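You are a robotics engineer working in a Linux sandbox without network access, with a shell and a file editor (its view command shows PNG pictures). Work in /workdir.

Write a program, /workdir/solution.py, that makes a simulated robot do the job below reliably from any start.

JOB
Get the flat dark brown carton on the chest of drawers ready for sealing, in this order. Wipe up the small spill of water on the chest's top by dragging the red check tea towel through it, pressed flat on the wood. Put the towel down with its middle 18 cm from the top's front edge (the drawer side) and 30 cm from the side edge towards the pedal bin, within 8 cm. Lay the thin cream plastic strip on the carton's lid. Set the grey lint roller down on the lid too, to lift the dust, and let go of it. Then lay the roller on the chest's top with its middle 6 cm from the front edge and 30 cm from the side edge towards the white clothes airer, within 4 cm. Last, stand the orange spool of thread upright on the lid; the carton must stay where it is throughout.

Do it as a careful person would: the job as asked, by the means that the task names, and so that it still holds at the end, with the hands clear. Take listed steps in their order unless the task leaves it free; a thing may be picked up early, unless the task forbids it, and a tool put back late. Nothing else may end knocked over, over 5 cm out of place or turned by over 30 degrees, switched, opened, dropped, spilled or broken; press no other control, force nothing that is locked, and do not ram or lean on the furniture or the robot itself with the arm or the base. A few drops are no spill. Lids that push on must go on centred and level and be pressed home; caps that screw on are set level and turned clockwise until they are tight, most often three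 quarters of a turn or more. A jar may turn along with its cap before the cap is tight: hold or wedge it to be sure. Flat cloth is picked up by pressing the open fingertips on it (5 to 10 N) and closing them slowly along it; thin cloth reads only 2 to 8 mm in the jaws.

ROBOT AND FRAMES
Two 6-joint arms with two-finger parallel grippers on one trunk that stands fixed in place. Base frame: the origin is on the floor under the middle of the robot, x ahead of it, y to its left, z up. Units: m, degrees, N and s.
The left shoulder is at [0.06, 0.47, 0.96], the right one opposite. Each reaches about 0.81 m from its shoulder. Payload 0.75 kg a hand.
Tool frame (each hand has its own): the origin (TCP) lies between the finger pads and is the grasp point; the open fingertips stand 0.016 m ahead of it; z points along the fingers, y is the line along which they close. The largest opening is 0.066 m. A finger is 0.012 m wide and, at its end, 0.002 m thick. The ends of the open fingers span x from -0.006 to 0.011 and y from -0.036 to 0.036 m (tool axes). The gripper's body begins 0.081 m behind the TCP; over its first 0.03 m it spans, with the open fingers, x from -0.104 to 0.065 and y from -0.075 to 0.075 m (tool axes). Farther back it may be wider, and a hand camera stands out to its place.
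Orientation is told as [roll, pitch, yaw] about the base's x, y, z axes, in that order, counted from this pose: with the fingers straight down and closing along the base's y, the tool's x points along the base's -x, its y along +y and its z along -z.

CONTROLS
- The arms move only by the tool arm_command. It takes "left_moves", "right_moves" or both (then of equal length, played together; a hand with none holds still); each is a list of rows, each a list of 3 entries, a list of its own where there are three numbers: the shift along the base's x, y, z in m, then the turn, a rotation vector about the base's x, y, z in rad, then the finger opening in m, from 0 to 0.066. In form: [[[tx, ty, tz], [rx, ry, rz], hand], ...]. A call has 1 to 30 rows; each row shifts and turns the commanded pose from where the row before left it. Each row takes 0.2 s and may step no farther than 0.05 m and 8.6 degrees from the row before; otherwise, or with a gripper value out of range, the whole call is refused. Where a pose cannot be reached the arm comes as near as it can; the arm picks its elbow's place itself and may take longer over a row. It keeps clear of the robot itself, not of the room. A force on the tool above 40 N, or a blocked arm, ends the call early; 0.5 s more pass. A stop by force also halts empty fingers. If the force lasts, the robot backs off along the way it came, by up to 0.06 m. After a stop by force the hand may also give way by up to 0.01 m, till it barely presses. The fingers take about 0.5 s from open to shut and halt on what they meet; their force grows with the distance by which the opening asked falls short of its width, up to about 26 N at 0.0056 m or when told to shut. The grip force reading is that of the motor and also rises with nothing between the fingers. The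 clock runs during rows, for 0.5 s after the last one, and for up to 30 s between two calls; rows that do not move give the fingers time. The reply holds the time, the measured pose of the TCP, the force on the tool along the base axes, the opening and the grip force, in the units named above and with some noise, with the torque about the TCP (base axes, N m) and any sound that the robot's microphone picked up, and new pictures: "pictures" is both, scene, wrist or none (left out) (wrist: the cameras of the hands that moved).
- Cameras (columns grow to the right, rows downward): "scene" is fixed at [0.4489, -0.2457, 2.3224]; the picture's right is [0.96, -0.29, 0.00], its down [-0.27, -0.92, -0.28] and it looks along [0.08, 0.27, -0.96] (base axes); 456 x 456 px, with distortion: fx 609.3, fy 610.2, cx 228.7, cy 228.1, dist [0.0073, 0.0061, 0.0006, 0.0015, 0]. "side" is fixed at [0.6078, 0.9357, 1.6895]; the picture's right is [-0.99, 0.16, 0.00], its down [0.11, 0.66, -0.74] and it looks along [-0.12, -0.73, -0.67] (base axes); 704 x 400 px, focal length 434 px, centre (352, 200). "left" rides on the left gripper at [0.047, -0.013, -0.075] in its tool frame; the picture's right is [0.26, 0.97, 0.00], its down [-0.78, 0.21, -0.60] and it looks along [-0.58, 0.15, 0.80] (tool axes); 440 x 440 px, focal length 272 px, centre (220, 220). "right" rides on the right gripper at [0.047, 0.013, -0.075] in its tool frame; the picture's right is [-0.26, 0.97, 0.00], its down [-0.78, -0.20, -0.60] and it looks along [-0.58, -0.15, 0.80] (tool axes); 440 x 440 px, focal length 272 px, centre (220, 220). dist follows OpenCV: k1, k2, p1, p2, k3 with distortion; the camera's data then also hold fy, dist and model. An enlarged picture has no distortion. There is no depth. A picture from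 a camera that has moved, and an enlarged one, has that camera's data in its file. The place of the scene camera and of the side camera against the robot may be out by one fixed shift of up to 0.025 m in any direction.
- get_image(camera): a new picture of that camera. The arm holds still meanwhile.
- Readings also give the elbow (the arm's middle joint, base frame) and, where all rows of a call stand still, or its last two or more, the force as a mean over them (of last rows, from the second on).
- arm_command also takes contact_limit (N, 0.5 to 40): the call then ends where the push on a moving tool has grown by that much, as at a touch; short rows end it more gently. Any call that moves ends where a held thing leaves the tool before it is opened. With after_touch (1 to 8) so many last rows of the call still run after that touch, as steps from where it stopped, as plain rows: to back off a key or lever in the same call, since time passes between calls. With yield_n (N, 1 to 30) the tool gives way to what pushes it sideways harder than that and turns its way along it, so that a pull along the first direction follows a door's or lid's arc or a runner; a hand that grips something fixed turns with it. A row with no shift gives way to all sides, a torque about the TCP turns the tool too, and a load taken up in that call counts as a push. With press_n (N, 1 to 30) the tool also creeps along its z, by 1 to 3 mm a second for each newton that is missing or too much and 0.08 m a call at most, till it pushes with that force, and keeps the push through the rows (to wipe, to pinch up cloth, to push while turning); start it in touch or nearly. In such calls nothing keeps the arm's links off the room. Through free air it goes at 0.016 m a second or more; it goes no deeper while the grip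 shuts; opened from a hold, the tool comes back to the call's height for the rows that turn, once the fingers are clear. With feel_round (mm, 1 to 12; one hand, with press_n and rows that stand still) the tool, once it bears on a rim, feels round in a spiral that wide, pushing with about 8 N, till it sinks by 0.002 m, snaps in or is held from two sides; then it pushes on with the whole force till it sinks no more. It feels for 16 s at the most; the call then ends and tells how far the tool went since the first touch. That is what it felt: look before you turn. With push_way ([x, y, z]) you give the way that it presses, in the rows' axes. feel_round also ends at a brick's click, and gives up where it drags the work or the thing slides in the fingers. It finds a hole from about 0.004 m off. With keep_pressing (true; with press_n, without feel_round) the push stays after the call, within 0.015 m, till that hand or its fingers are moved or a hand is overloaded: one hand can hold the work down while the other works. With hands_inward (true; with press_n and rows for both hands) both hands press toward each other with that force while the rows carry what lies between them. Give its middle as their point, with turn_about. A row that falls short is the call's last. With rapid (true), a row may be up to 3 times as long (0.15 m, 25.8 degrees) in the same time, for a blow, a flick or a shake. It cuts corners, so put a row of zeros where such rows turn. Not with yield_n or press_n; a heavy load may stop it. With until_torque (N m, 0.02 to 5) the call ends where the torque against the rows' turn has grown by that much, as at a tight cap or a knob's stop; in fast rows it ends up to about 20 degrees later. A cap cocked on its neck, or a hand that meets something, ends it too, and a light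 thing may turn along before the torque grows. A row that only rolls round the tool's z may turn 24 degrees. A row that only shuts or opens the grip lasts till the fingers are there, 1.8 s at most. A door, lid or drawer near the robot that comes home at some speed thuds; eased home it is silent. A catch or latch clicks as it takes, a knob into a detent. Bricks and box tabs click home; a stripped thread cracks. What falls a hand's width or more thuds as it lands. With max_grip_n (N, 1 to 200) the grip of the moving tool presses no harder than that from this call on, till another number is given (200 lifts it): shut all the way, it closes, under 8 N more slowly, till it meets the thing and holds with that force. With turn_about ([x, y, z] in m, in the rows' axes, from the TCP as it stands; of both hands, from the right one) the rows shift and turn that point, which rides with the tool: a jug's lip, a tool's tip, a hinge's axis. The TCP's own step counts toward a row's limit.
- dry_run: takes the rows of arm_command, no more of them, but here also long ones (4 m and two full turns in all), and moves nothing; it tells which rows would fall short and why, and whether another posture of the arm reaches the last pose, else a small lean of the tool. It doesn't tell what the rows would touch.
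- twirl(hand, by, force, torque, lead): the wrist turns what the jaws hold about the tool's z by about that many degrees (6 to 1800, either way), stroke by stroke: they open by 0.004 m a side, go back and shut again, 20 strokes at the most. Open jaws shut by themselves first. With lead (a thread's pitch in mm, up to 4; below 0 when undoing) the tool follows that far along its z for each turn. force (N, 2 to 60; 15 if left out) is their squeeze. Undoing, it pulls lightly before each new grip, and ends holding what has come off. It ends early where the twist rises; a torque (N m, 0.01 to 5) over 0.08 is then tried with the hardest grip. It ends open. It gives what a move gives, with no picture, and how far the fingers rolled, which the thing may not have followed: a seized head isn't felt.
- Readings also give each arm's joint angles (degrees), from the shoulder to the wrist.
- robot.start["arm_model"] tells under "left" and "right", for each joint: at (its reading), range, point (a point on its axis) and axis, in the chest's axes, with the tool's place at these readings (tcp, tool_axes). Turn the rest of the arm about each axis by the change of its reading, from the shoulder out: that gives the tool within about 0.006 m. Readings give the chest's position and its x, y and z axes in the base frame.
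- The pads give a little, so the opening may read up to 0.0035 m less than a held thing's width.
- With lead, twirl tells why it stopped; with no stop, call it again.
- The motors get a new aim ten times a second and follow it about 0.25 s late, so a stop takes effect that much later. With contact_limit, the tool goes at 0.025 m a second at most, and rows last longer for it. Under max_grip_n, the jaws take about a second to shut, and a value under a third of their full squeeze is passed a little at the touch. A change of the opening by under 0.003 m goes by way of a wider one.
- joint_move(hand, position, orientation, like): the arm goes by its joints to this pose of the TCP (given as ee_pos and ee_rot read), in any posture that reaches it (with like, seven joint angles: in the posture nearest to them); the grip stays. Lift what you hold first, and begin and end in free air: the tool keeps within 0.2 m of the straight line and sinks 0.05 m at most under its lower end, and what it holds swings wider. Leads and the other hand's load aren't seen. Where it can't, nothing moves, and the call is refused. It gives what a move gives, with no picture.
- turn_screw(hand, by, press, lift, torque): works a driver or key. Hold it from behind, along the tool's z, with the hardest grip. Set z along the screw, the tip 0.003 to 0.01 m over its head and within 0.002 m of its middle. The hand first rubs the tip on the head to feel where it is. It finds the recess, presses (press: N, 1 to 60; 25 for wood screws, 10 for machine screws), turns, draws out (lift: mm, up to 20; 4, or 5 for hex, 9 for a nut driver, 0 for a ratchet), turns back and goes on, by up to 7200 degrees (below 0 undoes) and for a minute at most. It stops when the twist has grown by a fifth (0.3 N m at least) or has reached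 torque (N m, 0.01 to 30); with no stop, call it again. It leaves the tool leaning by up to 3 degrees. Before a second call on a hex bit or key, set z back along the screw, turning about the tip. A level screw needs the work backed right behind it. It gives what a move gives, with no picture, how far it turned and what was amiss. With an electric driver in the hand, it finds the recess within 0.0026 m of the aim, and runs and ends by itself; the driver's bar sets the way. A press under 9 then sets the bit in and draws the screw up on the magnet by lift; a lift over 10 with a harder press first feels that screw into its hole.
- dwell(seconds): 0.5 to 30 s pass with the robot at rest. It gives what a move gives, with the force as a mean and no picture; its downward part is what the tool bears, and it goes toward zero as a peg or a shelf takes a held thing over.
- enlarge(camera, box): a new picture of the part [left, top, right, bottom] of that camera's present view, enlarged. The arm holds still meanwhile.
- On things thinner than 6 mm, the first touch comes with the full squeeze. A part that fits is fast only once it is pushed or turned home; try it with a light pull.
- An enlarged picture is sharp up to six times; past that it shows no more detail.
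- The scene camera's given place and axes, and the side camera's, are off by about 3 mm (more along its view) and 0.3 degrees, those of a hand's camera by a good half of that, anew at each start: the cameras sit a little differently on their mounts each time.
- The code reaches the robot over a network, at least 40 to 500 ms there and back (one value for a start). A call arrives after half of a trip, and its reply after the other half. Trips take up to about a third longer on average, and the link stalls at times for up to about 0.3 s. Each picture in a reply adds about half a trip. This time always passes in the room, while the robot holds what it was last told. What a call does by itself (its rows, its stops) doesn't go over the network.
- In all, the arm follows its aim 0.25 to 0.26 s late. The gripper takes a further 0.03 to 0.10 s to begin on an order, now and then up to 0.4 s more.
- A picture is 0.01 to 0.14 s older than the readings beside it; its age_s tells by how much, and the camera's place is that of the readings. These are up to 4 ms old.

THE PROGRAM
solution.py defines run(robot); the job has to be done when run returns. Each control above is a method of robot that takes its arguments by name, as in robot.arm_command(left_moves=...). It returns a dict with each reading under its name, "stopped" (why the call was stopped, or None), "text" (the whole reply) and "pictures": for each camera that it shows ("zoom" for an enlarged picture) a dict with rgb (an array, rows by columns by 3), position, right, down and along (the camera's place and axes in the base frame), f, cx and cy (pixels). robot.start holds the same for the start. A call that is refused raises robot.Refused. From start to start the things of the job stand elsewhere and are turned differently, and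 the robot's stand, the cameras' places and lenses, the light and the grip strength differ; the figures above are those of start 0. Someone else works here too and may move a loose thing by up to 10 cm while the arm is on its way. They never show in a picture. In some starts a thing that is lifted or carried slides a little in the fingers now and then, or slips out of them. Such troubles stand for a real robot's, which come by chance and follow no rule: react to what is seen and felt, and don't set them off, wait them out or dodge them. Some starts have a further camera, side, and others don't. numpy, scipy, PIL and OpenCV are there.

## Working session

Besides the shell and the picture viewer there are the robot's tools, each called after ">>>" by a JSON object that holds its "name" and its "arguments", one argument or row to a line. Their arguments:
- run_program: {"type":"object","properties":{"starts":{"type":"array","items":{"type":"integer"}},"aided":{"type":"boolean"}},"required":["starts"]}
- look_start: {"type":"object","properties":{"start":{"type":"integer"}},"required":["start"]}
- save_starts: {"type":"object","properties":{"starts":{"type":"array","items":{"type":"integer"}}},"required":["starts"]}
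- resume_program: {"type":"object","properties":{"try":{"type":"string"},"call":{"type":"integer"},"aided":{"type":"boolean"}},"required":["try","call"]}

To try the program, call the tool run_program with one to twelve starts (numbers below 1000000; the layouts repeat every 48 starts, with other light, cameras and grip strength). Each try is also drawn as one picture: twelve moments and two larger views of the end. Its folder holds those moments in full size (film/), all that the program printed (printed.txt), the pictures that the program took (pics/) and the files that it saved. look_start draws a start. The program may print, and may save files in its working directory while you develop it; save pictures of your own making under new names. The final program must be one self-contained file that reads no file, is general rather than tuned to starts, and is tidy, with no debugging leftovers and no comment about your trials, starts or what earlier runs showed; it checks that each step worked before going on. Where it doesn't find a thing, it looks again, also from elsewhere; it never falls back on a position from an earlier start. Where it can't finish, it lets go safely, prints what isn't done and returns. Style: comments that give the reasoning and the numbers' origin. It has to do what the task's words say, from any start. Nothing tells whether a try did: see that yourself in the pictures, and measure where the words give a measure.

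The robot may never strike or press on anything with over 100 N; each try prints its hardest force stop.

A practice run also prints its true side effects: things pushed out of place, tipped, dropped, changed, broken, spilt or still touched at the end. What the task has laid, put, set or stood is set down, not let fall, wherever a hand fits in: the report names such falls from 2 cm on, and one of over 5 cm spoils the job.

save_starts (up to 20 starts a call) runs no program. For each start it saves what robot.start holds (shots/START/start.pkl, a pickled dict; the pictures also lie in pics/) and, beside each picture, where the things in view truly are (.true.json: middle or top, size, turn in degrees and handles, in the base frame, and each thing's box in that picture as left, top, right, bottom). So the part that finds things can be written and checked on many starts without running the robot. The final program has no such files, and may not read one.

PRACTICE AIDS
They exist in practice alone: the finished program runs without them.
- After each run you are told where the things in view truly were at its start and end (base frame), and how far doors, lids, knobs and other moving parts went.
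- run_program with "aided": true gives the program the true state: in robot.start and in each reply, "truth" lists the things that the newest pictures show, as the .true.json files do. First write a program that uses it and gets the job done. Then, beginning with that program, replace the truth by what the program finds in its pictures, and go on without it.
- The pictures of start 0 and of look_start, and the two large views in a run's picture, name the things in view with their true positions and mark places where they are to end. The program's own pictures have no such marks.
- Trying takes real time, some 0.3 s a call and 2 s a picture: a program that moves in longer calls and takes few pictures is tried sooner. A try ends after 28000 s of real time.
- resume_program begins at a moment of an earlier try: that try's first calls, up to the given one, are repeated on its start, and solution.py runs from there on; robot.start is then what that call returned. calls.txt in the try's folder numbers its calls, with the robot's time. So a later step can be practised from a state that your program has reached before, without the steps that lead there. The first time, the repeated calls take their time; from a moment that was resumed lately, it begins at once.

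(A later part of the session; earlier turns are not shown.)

```bash
cd /workdir/dev; cat src/10_head.py src/20_view.py src/30_things.py
```

```text
"""Gets the carton on the chest of drawers ready for sealing.

All places are in the base frame as the scene camera sees it. That camera may be shifted, and the
hands are not quite where their motors say, so each hand first finds its true pose in this frame
by looking at the towel's check pattern. The hand camera has a last look before every grasp, and
the scene camera checks every step. Units: m, degrees, N.
"""
from contextlib import suppress
from dataclasses import dataclass
from typing import Callable

import cv2
import numpy as np
from scipy import ndimage
from scipy.spatial.transform import Rotation

# ------------------------------------------------------------------ the things and the job
# Sizes are those of the things themselves, measured on rectified pictures.
TOP = 0.95                                 # height of the chest's top
CHEST = np.array([0.446, 0.80])            # its depth and width; the wall is right behind it
CARTON = np.array([0.36, 0.19, 0.075])
LID = TOP + CARTON[2]

# From the job: (from the front edge, to the left of the top's middle). The pedal bin stands on the
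# left and the airer on the right, so 0.30 m from their side edges is 0.10 m off the middle.
TOWEL_GOAL, TOWEL_WITHIN = np.array([0.18, CHEST[1] / 2 - 0.30]), 0.08
ROLLER_GOAL, ROLLER_WITHIN = np.array([0.06, 0.30 - CHEST[1] / 2]), 0.04

UP = np.array([0.0, 0.0, 1.0])


class GiveUp(Exception):
    """The job cannot be finished; the text says why."""


class Hitch(GiveUp):
    """This attempt cannot go on, but another one may succeed after a new look at the room."""


def turn_z(yaw):
    """Rotation matrix (or a stack of them) about the vertical."""
    return Rotation.from_rotvec(np.radians(yaw)[..., None] * UP).as_matrix()


def unit(v):
    return v / np.linalg.norm(v, axis=-1, keepdims=True)


def grid(*axes):
    """All combinations of the axes' values, one per row."""
    return np.stack(np.meshgrid(*axes, indexing="ij"), -1).reshape(-1, len(axes))


def steps(half, step):
    """Values from -half to half, with 0 among them."""
    count = round(half / step)
    return np.arange(-count, count + 1) * step


def ramp(x, low, high):
    """0 at low, 1 at high, straight between them."""
    return np.clip((x - low) / (high - low), 0, 1)


@dataclass
class Pose:
    """A place and a set of axes (columns). Both may be stacks."""
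    p: np.ndarray
    R: np.ndarray

    def __matmul__(self, other):
        return Pose(self.p + (self.R @ other.p[..., None])[..., 0], self.R @ other.R)

    def __getitem__(self, index):
        return Pose(self.p[index], self.R[index])

    def inverse(self):
        back = np.swapaxes(self.R, -1, -2)
        return Pose(-(back @ self.p[..., None])[..., 0], back)

    def world(self, points):
        return points @ np.swapaxes(self.R, -1, -2) + (self.p[..., None, :] if np.ndim(points) > 1 else self.p)

    def local(self, points):
        return (points - self.p) @ self.R

    def shifted(self, by):
        return Pose(self.p + by, self.R)

    def twisted(self, twist):
        """Turned about its own origin by twist[:3] (rad) and shifted by twist[3:]."""
        return Pose(self.p + twist[3:], Rotation.from_rotvec(twist[:3]).as_matrix() @ self.R)

    @property
    def yaw(self):
        return np.degrees(np.arctan2(self.R[..., 1, 0], self.R[..., 0, 0]))


def flat(x, y, z, yaw):
    """The pose (or poses) of something that lies level."""
    return Pose(np.stack(np.broadcast_arrays(x, y, z), -1).astype(float), turn_z(np.asarray(yaw, float)))


# ------------------------------------------------------------------ pictures
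LIGHT, RED, WARM = 0, 1, 2


class View:
    """One picture with its camera.

    Colours are logarithms, so that a camera's gain and cast are mere offsets: LIGHT is green,
    RED is red + blue - 2 green, WARM is red - blue. RED hardly changes with shadow or glare: it
    is 0.09 higher on the wood and over 0.25 higher on the towel's lines than on anything pale.
    """

    def __init__(self, picture, move=None):
        self.camera = Pose(np.array(picture["position"], float),
                           np.array([picture[k] for k in ("right", "down", "along")], float).T)
        if move is not None:
            self.camera = move @ self.camera
        self.focal = picture["f"]
        self.lens = np.array([[self.focal, 0, picture["cx"] - 0.5],
                              [0, picture.get("fy") or self.focal, picture["cy"] - 0.5], [0, 0, 1]])
        rgb = picture["rgb"].astype(np.float32)
        if picture.get("dist") is not None:
            rgb = cv2.undistort(rgb, self.lens, np.array(picture["dist"], float))
        # The blur and the 6 grey levels keep the grain of dark pixels from ruling the logarithm.
        r, g, b = cv2.split(np.log(blur(rgb, 0.7) + 6))
        self.colour = np.dstack([g, r + b - 2 * g, r - b])
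        self.shape = g.shape

    def pixels(self, points):
        matrix = self.lens @ self.camera.R.T
        matrix = np.c_[matrix, -matrix @ self.camera.p].astype(np.float32)
        seen = cv2.transform(np.asarray(points, np.float32).reshape(-1, 1, 3), matrix)
        return (seen[..., :2] / np.maximum(seen[..., 2:], 0.01)).reshape(np.shape(points)[:-1] + (2,))

    def sample(self, image, points):
        """The values that an image of this view has at points in space; 0 outside the picture."""
        return read(image, self.pixels(points))


def read(image, pixels):
    """Bilinear samples of an image at an array of (column, row)."""
    at = pixels.reshape(-1, 2).astype(np.float32)
    # cv2.remap takes less than 32767 places a side, so they are folded into rows.
    folded = np.resize(at, (len(at) // 1024 + 1, 1024, 2))
    values = cv2.remap(np.asarray(image, np.float32), folded, None, cv2.INTER_LINEAR)
    return values.reshape((-1,) + image.shape[2:])[:len(at)].reshape(pixels.shape[:-1] + image.shape[2:])


def blur(image, sigma):
    return cv2.GaussianBlur(np.asarray(image, np.float32), (0, 0), sigma)


def disc(radius):
    return cv2.getStructuringElement(cv2.MORPH_ELLIPSE, (2 * int(round(radius)) + 1,) * 2)


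def grow(mask, radius):
    return cv2.dilate(mask.astype(np.uint8), disc(radius)) > 0


def biggest(mask):
    labels, count = ndimage.label(mask)
    return labels == 1 + np.argmax(np.bincount(labels.ravel(), minlength=2)[1:])


class Sheet:
    """A grid of square cells over a level rectangle, given in the axes of a pose."""

    def __init__(self, frame, low, high, cell):
        self.frame, self.low, self.cell = frame, np.array(low, float), cell
        along, across = (np.arange(a, b + cell / 2, cell) for a, b in zip(low, high))
        self.flat = grid(along, across).reshape(len(along), len(across), 2)

    def points(self, height):
        return self.frame.world(np.dstack([self.flat, np.full(self.flat.shape[:2], height - self.frame.p[2])]))

    def sample(self, image, points):
        return read(image, (self.frame.local(points)[..., 1::-1] - self.low[::-1]) / self.cell)


def rectangle_rim(size, count):
    """Points round a level rectangle about the origin, and their outward normals."""
    points, normals = [], []
    for normal in ([1, 0], [-1, 0], [0, 1], [0, -1]):
        along = np.linspace(-0.48, 0.48, count)[:, None] * np.abs(normal[::-1])
        points.append((np.array(normal) / 2 + along) * size[:2])
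        normals.append(np.tile(normal, (count, 1)))
    return (np.pad(np.vstack(a).astype(float), ((0, 0), (0, 1))) for a in (points, normals))


def find_chest(picture):
    """The chest's frame (origin at the middle of the top's front edge, x to the back, y to the left)
    and the move that puts the scene camera at its true height above the top. None if not seen."""
    view = View(picture)
    wood = ramp(view.colour[..., RED] - np.median(view.colour[..., RED]), -0.1, 0.15)
    rim, normal = rectangle_rim(CHEST, 40)

    def contrast(guess, width):
        top = flat(guess[..., 0], guess[..., 1], TOP + guess[..., 2], guess[..., 3])
        return np.mean(view.sample(wood, top.world(rim - width * normal))
                       - view.sample(wood, top.world(rim + width * normal)), -1)

    # The robot faces the chest from within reach; the search narrows with the width of the probe.
    guesses = grid(0.6 + steps(0.24, 0.02), steps(0.7, 0.02), [0], steps(6, 6))
    best = guesses[np.argmax(contrast(guesses, 0.02))]
    for width in (0.012, 0.006, 0.003, 0.002):
        guesses = best + grid(*[steps(width * 1.5, width / 2)] * 2, steps(width * 2, width), steps(200 * width, 100 * width))
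        best = guesses[np.argmax(contrast(guesses, width))]
    if contrast(best, 0.004) < 0.1:
        return None
    middle = flat(best[0], best[1], TOP, best[3])
    return middle.shifted(-middle.R[:, 0] * CHEST[0] / 2), flat(0, 0, -best[2], 0)


# ------------------------------------------------------------------ finding the things
def box(length, width, height):
    return grid(*[(-size / 2, size / 2) for size in (length, width, height)])


def turned(*rings):
    """Corners of a round piece along x, from rings of (x, radius)."""
    angle = np.radians(np.arange(0, 360, 15))
    return np.array([[x, radius * np.cos(a), radius * np.sin(a)] for x, radius in rings for a in angle])


def rod(start, end, radius):
    return turned((start, radius), (end, radius))


@dataclass
class Part:
    """A convex piece of a thing."""
    corners: np.ndarray
    tint: tuple      # the mix of LIGHT, RED and WARM in which it stands out from wood, lid and floor
    low: tuple       # the range of its colour in light and shade, against the towel's white
    high: tuple


@dataclass(eq=False)
class Kind:
    """A thing's shape, with x along its length, and the ways in which it can rest."""
    name: str
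    parts: list
    rests: list      # (height of its middle, its tilt about y, the yaws that look different)
    width: float = 0.0       # between the jaws
    feet: tuple = (0,)       # x of the places that need support
    holds: tuple = (0,)      # x of the places to hold it by, the best first
    lean: float = 0          # how far the hand may lean about its length
    roomy: float = 0.06      # a safe distance from its feet to an edge
    sharp: float = 0.0       # the edge_score from which a hand's camera is sure of it
    details: tuple = ()      # convex pieces that show in a close view, where they differ from the parts

    def resting(self, rest, x, y, floor, yaw):
        height, tilt, _ = self.rests[rest]
        return flat(x, y, floor + height, yaw) @ Pose(np.zeros(3), Rotation.from_euler("y", tilt, True).as_matrix())


STRIP = Kind("strip", [Part(box(0.17, 0.014, 0.012), (1, -4, 0), (-0.5, -0.08, -0.2), (1, 0.04, 0.15))],
             rests=[(0.006, 0, np.arange(0, 180, 4.0))], width=0.014, feet=(-0.07, 0.07),
             holds=(0, 0.02, -0.02, 0.04, -0.04, 0.06, -0.06), lean=12, roomy=0.03, sharp=0.8)
# The roller's weight is in its head, so its handle hovers level. It is held there too: by the
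# handle, the narrow pads cannot keep it from swinging head down.
HANDLE = turned((-0.113, 0.005), (-0.108, 0.0105), (-0.099, 0.0138), (-0.066, 0.0152), (0.005, 0.0102))
ROLLER = Kind("roller", [Part(rod(0.005, 0.105, 0.0258), (1, -4, -1), (-0.9, -0.06, -0.25), (0.5, 0.04, 0.06)),
                         Part(HANDLE, (0, -4, -3), (-1.4, -0.04, -0.3), (-0.1, 0.06, 0.02))],
              rests=[(0.0255, 0, np.arange(0, 360, 6.0))], width=0.051, feet=(0.005, 0.08),
              holds=(0.035, 0.02, 0.05, 0.06), lean=24, sharp=0.6)
SPOOL = Kind("spool", [Part(rod(-0.0215, 0.0215, 0.014), (0.6, -4, 0.8), (-2.5, -3, 0.15), (1, 0, 5))],
             rests=[(0.0215, -90, np.zeros(1)), (0.014, 0, np.arange(0, 180, 15.0))], width=0.022, holds=(0.004,),
             sharp=0.65, details=(rod(0.019, 0.0215, 0.0142), rod(-0.019, 0.019, 0.0127), rod(-0.0215, -0.019, 0.0142)))
BOX = Kind("carton", [Part(box(*CARTON[:2], 0) + UP * CARTON[2] / 2, None, (-1.5, -0.06, -0.08), (-0.4, 0.035, 0.2))],
           rests=[(CARTON[2] / 2, 0, np.arange(0, 180, 3.0))])


def outline(corners, eye, count=40):
    """Evenly spaced points on the outline that a convex piece shows to an eye, and their outward normals."""
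    middle = corners.mean(0)
    ray = unit(middle - eye)
    across = np.linalg.svd(ray[None])[2][1:]
    seen = (corners - eye) @ across.T / np.maximum((corners - eye) @ ray, 0.002)[:, None]
    order = cv2.convexHull(seen.astype(np.float32), returnPoints=False)[:, 0]
    start, end = corners[order], corners[np.roll(order, -1)]
    length = np.linalg.norm(seen[np.roll(order, -1)] - seen[order], axis=1) + 1e-9
    at = np.interp((np.arange(count) + 0.5) / count * length.sum(), np.r_[0, np.cumsum(length)], np.arange(len(order) + 1))
    edge = at.astype(int)
    points = start[edge] + (at - edge)[:, None] * (end - start)[edge]
    normals = unit(np.cross((end - start)[edge], points - eye))
    return points, normals * np.sign(np.sum(normals * (points - middle), 1, keepdims=True))


def rim_score(view, kind, pose, shifts, width, hidden=None):
    """How well the thing's outline fits at pose + each shift: 1 where all of it is an edge of the right sense.

    Only differences of colour count, so this serves in any camera and light. Rim points that
    `hidden` (an image) covers are left out, but more than half must be seen for a full score.
    """
    total = seen = 0
    free = np.float32(np.ones(view.shape) if hidden is None else ~hidden)
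    for part in kind.parts:
        points, normals = outline(pose.world(part.corners), view.camera.p, 80 if kind is BOX else 40)
        inside, outside = (view.pixels(shifts[:, None] + points + side * width * normals) for side in (-1, 1))
        step = read(view.colour, inside) - read(view.colour, outside)
        # The lid is lighter than the wood in one place and darker in another: any change counts for it.
        step = np.linalg.norm(step * (1, 5, 2), axis=-1) if part.tint is None else step @ part.tint
        valid = (read(free, inside) > 0.99) & (read(free, outside) > 0.99)
        total = total + np.sum(np.tanh(step / 0.6) * valid, 1)
        seen = seen + valid.mean(1) / len(kind.parts)
    return total / (len(kind.parts) * len(points) * np.maximum(seen, 0.6))


def edge_score(view, kind, pose, shifts, width, hidden=None):
    """Like rim_score, but for close views, where light and background can give an edge either sense.

    What counts is that the colour changes more across the outline than right beside it.
    """
    total = seen = count = 0
    free = np.float32(np.ones(view.shape) if hidden is None else ~hidden)
    nearer = np.zeros(view.shape, bool)
    pieces = [pose.world(corners) for corners in kind.details or [part.corners for part in kind.parts]]
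    for corners in sorted(pieces, key=lambda piece: np.linalg.norm(piece.mean(0) - view.camera.p)):
        points, normals = outline(corners, view.camera.p, 60)
        shows = view.sample(nearer, points) < 0.5
        nearer = nearer | covers(view, corners)
        pixels = np.array([view.pixels(shifts[:, None] + points + side * width * normals) for side in (-3, -1, 1, 3)])
        inner, across, outer = np.linalg.norm(np.diff(read(view.colour, pixels) * (1, 3, 2), axis=0), axis=-1)
        valid = shows & np.all(read(free, pixels) > 0.99, 0)
        total = total + np.sum(np.tanh(np.maximum(across - np.minimum(inner, outer), 0) / 0.25) * valid, 1)
        seen, count = seen + valid.sum(1), count + shows.sum()
    return total / np.maximum(seen, count / 2)


def likeness(view, part, white):
    """An image that is near 1 where the part's colour shows."""
    within = np.minimum(view.colour - white - part.low, part.high - (view.colour - white))
    return np.prod(ramp(within / (0.2, 0.02, 0.05), -1, 1), -1).astype(np.float32)


def colour_score(view, kind, pose, shifts, images):
    """The share of the thing's inside that has its colour."""
    score = 0
    for part, image in zip(kind.parts, images):
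        corners = pose.world(part.corners)
        rim, middle = outline(corners, view.camera.p, 12)[0], corners.mean(0)
        inner = np.vstack([middle + share * (rim - middle) for share in (0.25, 0.65)])
        score = score + view.sample(image, shifts[:, None] + inner).mean(1) / len(images)
    return score


def refine(view, kind, pose, reach, turn, hidden=None, score=rim_score, by_hand=False):
    """The best fit within about `reach` and `turn` degrees of pose, and its score.

    A hand's camera is near enough for an error of its own height to show, so there the height may
    vary too. It also sees things end on, so a shift must pay for itself, or the fit would drift.
    """
    first = pose.p
    pixel = np.linalg.norm(pose.p - view.camera.p) / view.focal
    length = np.linalg.norm(kind.parts[0].corners[:, :2], axis=1).max()
    step = 0.003
    while True:
        shifts = grid(steps(reach, step), steps(reach, step), steps(step * by_hand, step))
        fine = np.degrees(step / length)
        poses = [pose.twisted(np.r_[np.radians(a) * UP, 0, 0, 0]) for a in steps(turn * (pose.R[2, 0] < 0.7), fine)]
        scores = np.array([score(view, kind, each, shifts, max(step, 1.5 * pixel), hidden) for each in poses])
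        drift = np.sum(((pose.p + shifts - first) / (0.05, 0.05, 0.016)) ** 2, 1)
        which, where = np.unravel_index(np.argmax(scores - by_hand * drift), scores.shape)
        pose = poses[which].shifted(shifts[where])
        if step < 0.001:
            return pose, scores[which, where]
        reach, turn, step = step, fine, step / 2


def search(view, kind, white, places, hidden=None):
    """The best fit of a thing whose foot is at one of `places`: (pose, score from 0 to 1)."""
    images = [likeness(view, part, white) for part in kind.parts]
    if hidden is not None:
        images = [image * ~hidden for image in images]
    best = []
    for rest, (height, _, yaws) in enumerate(kind.rests if len(places) else ()):
        # The middle of the thing lies on or right beside its first part, which rules out most places at once.
        middles = places + UP * (height + kind.parts[0].corners[:, 2].mean())
        spots = places[view.sample(cv2.dilate(images[0], disc(3)), middles) > 0.5]
        for yaw in yaws if len(spots) else ():
            pose = kind.resting(rest, *spots.mean(0), yaw)
            shifts = spots - spots.mean(0)
            colour = colour_score(view, kind, pose, shifts, images)
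            keep = np.argsort(-colour)[:300]
            score = colour[keep] * rim_score(view, kind, pose, shifts[keep], 0.008 if kind is BOX else 0.004, hidden)
            best.append((score.max(), pose.shifted(shifts[keep[np.argmax(score)]])))
    fits = [(None, 0.0)]
    for _, pose in sorted(best, key=lambda b: -b[0])[:4]:
        pose, score = refine(view, kind, pose, 0.009, 3, hidden)
        fits.append((pose, score * colour_score(view, kind, pose, np.zeros((1, 3)), images)[0]))
    return max(fits, key=lambda fit: fit[1])


def covers(view, corners):
    """The pixels that a convex piece takes up; none if it reaches behind the camera."""
    if view.camera.local(corners)[:, 2].min() < 0.005:
        return np.zeros(view.shape, bool)
    hull = cv2.convexHull(np.round(view.pixels(corners)).astype(np.int32))
    return cv2.fillConvexPoly(np.zeros(view.shape, np.uint8), hull, 1) > 0


def redness(view):
    """An image that is near 1 on the towel's red lines: red pixels with a much lighter one close by."""
    light = view.colour[..., LIGHT]
    cloth = cv2.dilate(light, disc(6)) > np.percentile(light, 90) - 0.9
    return ramp(view.colour[..., RED] - np.median(view.colour[..., RED]), 0.13, 0.4) * cloth


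def find_towel(view, sheet):
    """The cells of the sheet that the towel covers, and the colour of its white. None if not seen."""
    cells = sheet.points(TOP + 0.002)
    colour, lines = view.sample(view.colour, cells), view.sample(redness(view), cells) > 0.5
    # The lines are up to 0.08 m apart and end at the hem, so closing the gaps gives the cloth.
    pad = round(0.06 / sheet.cell)
    wide = np.pad(cv2.morphologyEx(lines.astype(np.uint8), cv2.MORPH_OPEN, np.ones((2, 2))), pad) > 0
    closed = ndimage.distance_transform_edt(ndimage.distance_transform_edt(~wide) < pad) > pad - 1
    core = biggest(closed[pad:-pad, pad:-pad])
    plain = core & ~grow(lines, 0.006 / sheet.cell)
    if plain.sum() * sheet.cell ** 2 < 0.01:
        return None
    white = np.median(colour[plain], 0)
    # Beyond the outermost lines, the hem is what is light and not the colour of glaring wood.
    pale = (colour[..., LIGHT] > white[LIGHT] - 0.55) & (colour[..., RED] < white[RED] + 0.04)
    cloth = np.uint8(core | grow(core, 0.025 / sheet.cell) & pale)
    cloth = cv2.morphologyEx(cv2.morphologyEx(cloth, cv2.MORPH_CLOSE, disc(2)), cv2.MORPH_OPEN, disc(4))
    return ndimage.binary_fill_holes(biggest(cloth > 0)), white


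def dullness(view, sheet, bare):
    """For each cell, how much less red it is than nearly all the bare wood 0.045 m round it.

    Water greys the wood, by 0.04 under glare and 0.25 elsewhere. Glare, shadows and edges also
    change the colour, but not against all sides of a patch so small.
    """
    colour = view.sample(view.colour, sheet.points(TOP))
    weight = blur(bare, 0.005 / sheet.cell)
    red = blur((colour[..., RED] + colour[..., WARM]) * bare, 0.005 / sheet.cell) / np.maximum(weight, 1e-3)
    angles = np.radians(np.arange(0, 360, 22.5))
    ring = np.array([ndimage.shift(np.where(weight > 0.6, red, np.inf), 0.045 / sheet.cell * np.array([np.cos(a), np.sin(a)]),
                                   order=0, cval=np.inf) for a in angles])
    ring.sort(0)
    return blur(np.where((weight > 0.9) & np.isfinite(ring[8]), np.maximum(ring[1] - red, 0), 0), 0.008 / sheet.cell)
```

```bash
cd /workdir/dev; cat src/50_arm.py src/55_calib.py
```

```text
# ------------------------------------------------------------------ the arms
# From the robot's description and its arm model.
SHOULDER = {"left": np.array([0.06, 0.47, 0.96]), "right": np.array([0.06, -0.47, 0.96])}
UPPER_ARM, FOREARM, HAND = 0.306, 0.30, 0.20
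DOWN = np.diag([-1.0, 1.0, -1.0])          # fingers straight down, closing along y
OPEN, TIP = 0.066, 0.016
# At this height the fingertips pass 0.035 m over the roller lying on the lid, the highest thing there is.
TRAVEL = LID + 0.051 + TIP + 0.035


def tool_axes(yaw, tilt, lean=0):
    """Fingers tilted forward along the heading `yaw`, then leaning sideways about that heading."""
    angles = np.stack(np.broadcast_arrays(yaw, lean, -np.asarray(tilt)), -1)
    return Rotation.from_euler("ZXY", angles, degrees=True).as_matrix() @ DOWN


def heading(vector):
    return np.degrees(np.arctan2(vector[..., 1], vector[..., 0]))


def angle_about(axis, a, b):
    return np.degrees(np.arctan2(np.sum(np.cross(a, b) * axis, -1), np.sum(a * b, -1)))


class Posture:
    """How an arm stands, elbow up, to have its tool at a pose (or at a stack of them)."""

    def __init__(self, side, pose):
        self.shoulder, self.fingers, self.jaws = SHOULDER[side], pose.R[..., 2], pose.R[..., 1]
        self.wrist = pose.p - HAND * self.fingers
        to_wrist = self.wrist - self.shoulder
        self.reach = np.linalg.norm(to_wrist, axis=-1)
        out = unit(to_wrist * (1, 1, 0))
        cosine = (UPPER_ARM ** 2 + self.reach ** 2 - FOREARM ** 2) / (2 * UPPER_ARM * self.reach)
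        rise = (np.arcsin(to_wrist[..., 2] / self.reach) + np.arccos(np.clip(cosine, -1, 1)))[..., None]
        self.elbow = self.shoulder + UPPER_ARM * (np.cos(rise) * out + np.sin(rise) * UP)
        self.forearm = unit(self.wrist - self.elbow)
        self.hinge = np.cross(UP, out)
        self.wrist_hinge = unit(np.cross(self.forearm, self.fingers))

    def cost(self):
        """0 for an easy posture, over 100 for one that the arm cannot take.

        The wrist gets 0.606 m from the shoulder at most, bends 126 degrees and rolls 175. Towards
        full stretch the joints' friction reads as 20 to 30 N, close to the force that stops a call.
        """
        bend = angle_about(self.wrist_hinge, self.forearm, self.fingers)
        twist = np.abs(angle_about(self.forearm, self.hinge, self.wrist_hinge))
        roll = np.abs(angle_about(self.fingers, self.wrist_hinge, self.jaws))
        beyond = (self.reach > 0.596) | (self.reach < 0.2) | (bend > 121) | (bend < 15) | (twist > 110) | (roll > 163)
        return (8 * ramp(self.reach, 0.5, 0.596) ** 3 + (twist / 60) ** 2 + (roll / 130) ** 2
                + 2 * ramp(bend, 108, 121) + 2 * ramp(bend, 40, 18) + 1000 * beyond)

    def errors(self, tcp):
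        """The twist of the tool for a unit of each error: the six joints' zeros, then a shift of the frame.

        The units are the spreads of these errors: the light wrist joints are off by degrees, and
        the scene camera, which sets the frame, by up to 0.025 m.
        """
        axes = np.array([UP, self.hinge, self.hinge, self.forearm, self.wrist_hinge, self.fingers])
        points = np.array([self.shoulder, self.shoulder, self.elbow, self.wrist, self.wrist, self.wrist])
        joints = np.hstack([axes, np.cross(axes, tcp - points)]).T * np.radians([1, 0.6, 0.6, 3, 2, 2.5])
        return np.hstack([joints, np.vstack([np.zeros((3, 3)), np.diag([0.015, 0.015, 0.004])])])


def glide(side, start, end, count):
    """`count` poses on the straight way from start to end, and the cost of the worst posture among them.

    The hand swings about the vertical, so that what it holds stays level, and takes the way round
    that its wrist allows.
    """
    share = np.arange(1, count + 1)[:, None] / count
    turn = Rotation.from_matrix(end.R @ start.R.T).as_quat(canonical=True)
    yaw = 2 * np.degrees(np.arctan2(turn[2], turn[3]))
    rest = Rotation.from_matrix(turn_z(-yaw) @ end.R @ start.R.T).as_rotvec()
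    ways = []
    for swing in [yaw] + [yaw - 360 * np.sign(yaw)] * int(abs(yaw) > 30):
        axes = turn_z(share[:, 0] * swing) @ Rotation.from_rotvec(share * rest).as_matrix() @ start.R
        poses = Pose(start.p + share * (end.p - start.p), axes)
        posture = Posture(side, poses)
        wraps = np.abs(np.diff(angle_about(posture.fingers, posture.wrist_hinge, posture.jaws))) > 180
        cost = posture.cost()
        ways.append((poses, cost.max() + cost.mean() / 10 + 5000 * wraps.any() + abs(swing) / 360))
    return min(ways, key=lambda way: way[1])


def away(hand):
    """The way along which a hand comes and goes: along its fingers, but no flatter than 45 degrees."""
    back, jaws = -hand.R[..., 2], hand.R[..., 1]
    steepest = unit(UP - jaws * jaws[..., 2:])
    rise = np.sum(back * steepest, -1, keepdims=True)
    return unit(back + np.maximum(np.sqrt(np.maximum(1 - rise ** 2, 0)) - rise, 0) * steepest)


def raised(hand, height):
    """The hand drawn away until it is at least that high."""
    way = away(hand)
    return hand.shifted(np.maximum(height - hand.p[..., 2], 0)[..., None] * way / way[..., 2:])


class Arm:
    """One arm, moved by its true pose.

    Every move is reckoned from where the hand is, not from where it was told to be. The soft joints'
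    sag is thus carried along, and their friction can only make a move fall short, which `settle` mends.
    """

    def __init__(self, robot, side):
        self.robot, self.side = robot, side
        self.errors = np.zeros(9)
        self.white = None        # the towel's white in this hand's camera, known once the arm is calibrated
        self.opening, self.parked = OPEN, False
        self.note(robot.start)

    def note(self, reply):
        self.reply = reply
        axes = Rotation.from_euler("xyz", reply[self.side + "_ee_rot"], degrees=True).as_matrix() @ DOWN
        self.reading = Pose(np.array(reply[self.side + "_ee_pos"], float), axes)
        self.gap = reply[self.side + "_finger_gap"]

    def error(self, pose):
        return Posture(self.side, pose).errors(pose.p) @ self.errors

    @property
    def pose(self):
        return self.reading.twisted(self.error(self.reading))

    def look(self):
        """A new picture from the hand's camera, seen from the hand's true pose."""
        return View(self.robot.get_image(camera=self.side)["pictures"][self.side], self.pose @ self.reading.inverse())

    def follow(self, *goals, speed=0.15, opening=None, pause=0, **options):
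        """Goes through the goals on straight ways, at `speed` m/s or less. Returns why it stopped early, if it did."""
        last, rows = self.reading, []
        for goal in goals:
            aim = goal.twisted(-self.error(goal.twisted(-self.error(goal))))
            trial = glide(self.side, last, aim, 24)[0]
            turn = Rotation.from_matrix(trial.R[1] @ trial.R[0].T).magnitude() * 24
            # A row takes 0.2 s and may turn 8.6 degrees.
            count = int(max(np.linalg.norm(aim.p - last.p) / (0.2 * speed), np.degrees(turn) / 7.5)) + 1
            way = glide(self.side, last, aim, count)[0] if count > 3 else glide(self.side, last, aim, 12)[0][12 // count - 1::12 // count]
            for k in range(count):
                rows.append([(way.p[k] - last.p).tolist(), Rotation.from_matrix(way.R[k] @ last.R.T).as_rotvec().tolist()])
                last = way[k]
        rows += [[[0, 0, 0], [0, 0, 0]]] * pause
        openings = np.linspace(self.opening, self.opening if opening is None else opening, len(rows) + 1)[1:]
        rows = [row + [float(gap)] for row, gap in zip(rows, openings)]
        self.opening, self.parked = openings[-1], False
        while rows:
            part, rows = rows[:30], rows[30:]
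            self.note(self.robot.arm_command(**{self.side + "_moves": part}, **options))
            dbg('move', self, goals[-1] if goals else None, len(part), options)  #DBG
            if self.reply["stopped"]:
                return self.reply["stopped"]
        return None

    def settle(self, goal, within, tries=4, **options):
        """Goes to the goal and corrects until the hand is within that distance of it. Tells whether it is."""
        for _ in range(tries):
            self.follow(goal, **options)
            if np.linalg.norm(self.pose.p - goal.p) < within:
                return True
        return False

    def reach(self, goal, **options):
        """A move through free air. Friction alone can stop a call, so the arm has three tries to get near the goal."""
        if not self.settle(goal, 0.025, 3, **options):
            raise Hitch(f"the {self.side} arm is held up")

    def travel(self, goal, **options):
        """Takes the hand up, across above everything on the chest and down to the goal."""
        if self.pose.p[2] < TRAVEL - 0.02:
            self.reach(raised(self.pose, TRAVEL + 0.01))
        self.reach(raised(goal, TRAVEL), speed=0.22, **options)
        if goal.p[2] < TRAVEL:
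            self.reach(goal, speed=0.12)

    def park(self):
        """Takes the hand over the robot's own platform, out of the scene camera's way."""
        if not self.parked:
            way = np.sign(SHOULDER[self.side][1])
            self.travel(Pose(np.array([0.1, 0.19 * way, 1.15]), tool_axes(-80 * way, 0)), opening=OPEN)
            self.parked = True


# The outside of the hand in tool axes. A finger (y from its inner face) tapers from 0.027 m thick
# to its tip; behind the fingers come the rail, the camera on +x, a bracket on -x and the wrist.
FINGER = np.array([[side * np.interp(z, (-0.054, -0.02, TIP), (0.028, 0.013, 0.006)), np.interp(z, (-0.034, TIP), (0.027, 0.002)), z]
                   for z in np.arange(TIP, -0.06, -0.01) for side in (-1, 1)])
BODY = np.vstack([grid((-0.03, 0.03), steps(0.076, 0.038), (-0.072,)), grid((0.065,), (-0.035, 0, 0.035), (-0.078, -0.11)),
                  grid((-0.104,), (-0.03, 0.03), (-0.10,)), grid((-0.15,), (-0.03, 0.03), (-0.12,)),
                  grid((-0.045, 0.045), (-0.045, 0.045), (-0.14, -0.2))])


def fingers(gap):
    """Points on the outside of both fingers for an opening, or for an array of openings."""
    one = FINGER + np.asarray(gap)[..., None, None] / 2 * np.array([0, 1, 0])
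    return np.concatenate([one, one * (1, -1, 1)], -2)


# ------------------------------------------------------------------ where a hand truly is
def finger_mask(view, arm):
    """The pixels of a hand camera's picture that the hand's own fingers take up."""
    finger = FINGER + (0, arm.gap / 2, 0)
    finger = np.vstack([finger, finger * (1, 0, 1) + (0, arm.gap / 2, 0), grid((-0.03,), (arm.gap / 2, 0.07), (-0.08,))])
    return grow(covers(view, arm.pose.world(finger)) | covers(view, arm.pose.world(finger * (1, -1, 1))), 9)


def correlation(a, b, weight):
    """Weighted correlation along the last axis."""
    weight = weight / (weight.sum(-1, keepdims=True) + 1e-9)
    a, b = (x - np.sum(x * weight, -1, keepdims=True) for x in (a, b))
    return np.sum(a * b * weight, -1) / np.sqrt(np.sum(a * a * weight, -1) * np.sum(b * b * weight, -1) + 1e-9)


class Pattern:
    """The towel's red lines and its hem as the scene camera maps them: a target for the hand cameras."""

    def __init__(self, view, sheet, towel):
        self.sheet, self.cells = sheet, sheet.points(TOP + 0.002)
        self.lines = view.sample(redness(view), self.cells) * towel
        self.towel, self.near = towel, grow(towel, 0.03 / sheet.cell)

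    def sharpness(self, camera, focal):
        """A weight for each cell: the lines are 0.005 m wide, so they fade where a pixel covers more."""
        ray = self.cells - camera.p
        footprint = np.sum(ray * ray, -1) / np.abs(ray[..., 2]) / focal
        return self.near / (1 + (footprint / 0.004) ** 2)

    def rough(self, view, hand, free, red):
        """Twists of the hand that bring the picture near the map, the likeliest first."""
        cells, weight = self.cells[::5, ::5], self.sharpness(view.camera, view.focal)[::5, ::5]
        use = weight > 0
        wanted = [blur(image, 4)[::5, ::5][use] for image in (self.lines, self.towel)]
        light = view.colour[..., LIGHT] - np.percentile(view.colour[..., LIGHT], 95)
        images = np.dstack([blur(red, 6), blur(np.maximum(ramp(light, -1.1, -0.5), red), 3), free])
        twists = grid(*[np.radians(steps(7.5, 2.5))] * 3, steps(0.018, 0.018), steps(0.018, 0.018), [0])
        back = Rotation.from_rotvec(twists[:, :3]).as_matrix()
        seen = view.sample(images, (cells[use] - hand.p - twists[:, None, 3:]) @ back + hand.p)
        score = sum(correlation(seen[..., k], wanted[k], seen[..., 2] * weight[use]) for k in (0, 1))
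        return twists[np.argsort(-score)[:3]]

    def align(self, view, hand, free, red, twist):
        """Gauss-Newton from a rough twist: (twist, information matrix, correlation of picture and map)."""
        prior = np.diag(1 / np.array([0.1] * 3 + [0.03] * 2 + [0.015]) ** 2)
        for sigma in (0.012, 0.012, 0.008, 0.008, 0.005, 0.005, 0.003, 0.003, 0.003):
            true = hand.twisted(twist)
            camera = true @ hand.inverse() @ view.camera
            seen, valid = cv2.split(view.sample(np.dstack([red, free]), hand.world(true.local(self.cells))))
            sigma /= self.sheet.cell
            weight = self.sharpness(camera, view.focal) * valid * blur(valid, sigma) ** 4
            use = weight > 0.02
            if use.sum() < 500:
                return twist, None, 0.0
            seen, wanted = blur(seen * valid, sigma), blur(self.lines * valid, sigma)
            seen *= np.sum(weight * wanted) / (np.sum(weight * seen) + 1e-9)
            # A twist moves each ray; where the ray meets the top, it slides over the map's slope.
            slope = np.dstack(np.gradient((seen + wanted) / 2, self.sheet.cell))[use] @ self.sheet.frame.R[:, :2].T
            ray = self.cells[use] - camera.p
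            slope[:, 2] = -np.sum(slope * ray, 1) / ray[:, 2]
            J = np.hstack([np.cross(self.cells[use] - true.p, slope), slope])
            # Neighbouring cells err together (blur, waves in the cloth), so some 200 count as one.
            weighted = J.T * weight[use] / (200 * np.average((seen - wanted)[use] ** 2, weights=weight[use]))
            twist = twist + np.linalg.solve(weighted @ J + prior, weighted @ (seen - wanted)[use] - prior @ twist)
        return twist, weighted @ J, correlation(seen[use], wanted[use], weight[use])

    def sight(self, arm, view, hidden):
        """What a picture from the hand says of its pose: (twist from the reading, information, match from 0 to 1)."""
        hand, free, red = arm.pose, np.float32(~hidden), redness(view)
        starts = [np.zeros(6)] + ([] if arm.white is not None else list(self.rough(view, hand, free, red)))
        twist, weight, match = max((self.align(view, hand, free, red, start) for start in starts), key=lambda fit: fit[2])
        true = hand.twisted(twist)
        return np.r_[Rotation.from_matrix(true.R @ arm.reading.R.T).as_rotvec(), true.p - arm.reading.p], weight, match

    def white(self, view):
        """The colour of the cloth between the lines, as a hand's camera has it."""
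        colours = view.sample(view.colour, self.cells[self.towel & ~grow(self.lines > 0.3, 4)])
        return np.median(colours[colours[:, LIGHT] > colours[:, LIGHT].max() - 0.5], 0)

    def unmoved(self, view):
        """Whether a new scene picture shows the lines where they were mapped, as far as no arm hides them."""
        lines = view.sample(redness(view), self.cells) * self.near
        return np.sum(lines * grow(self.lines > 0.3, 2)) > 0.7 * np.sum(lines)
```

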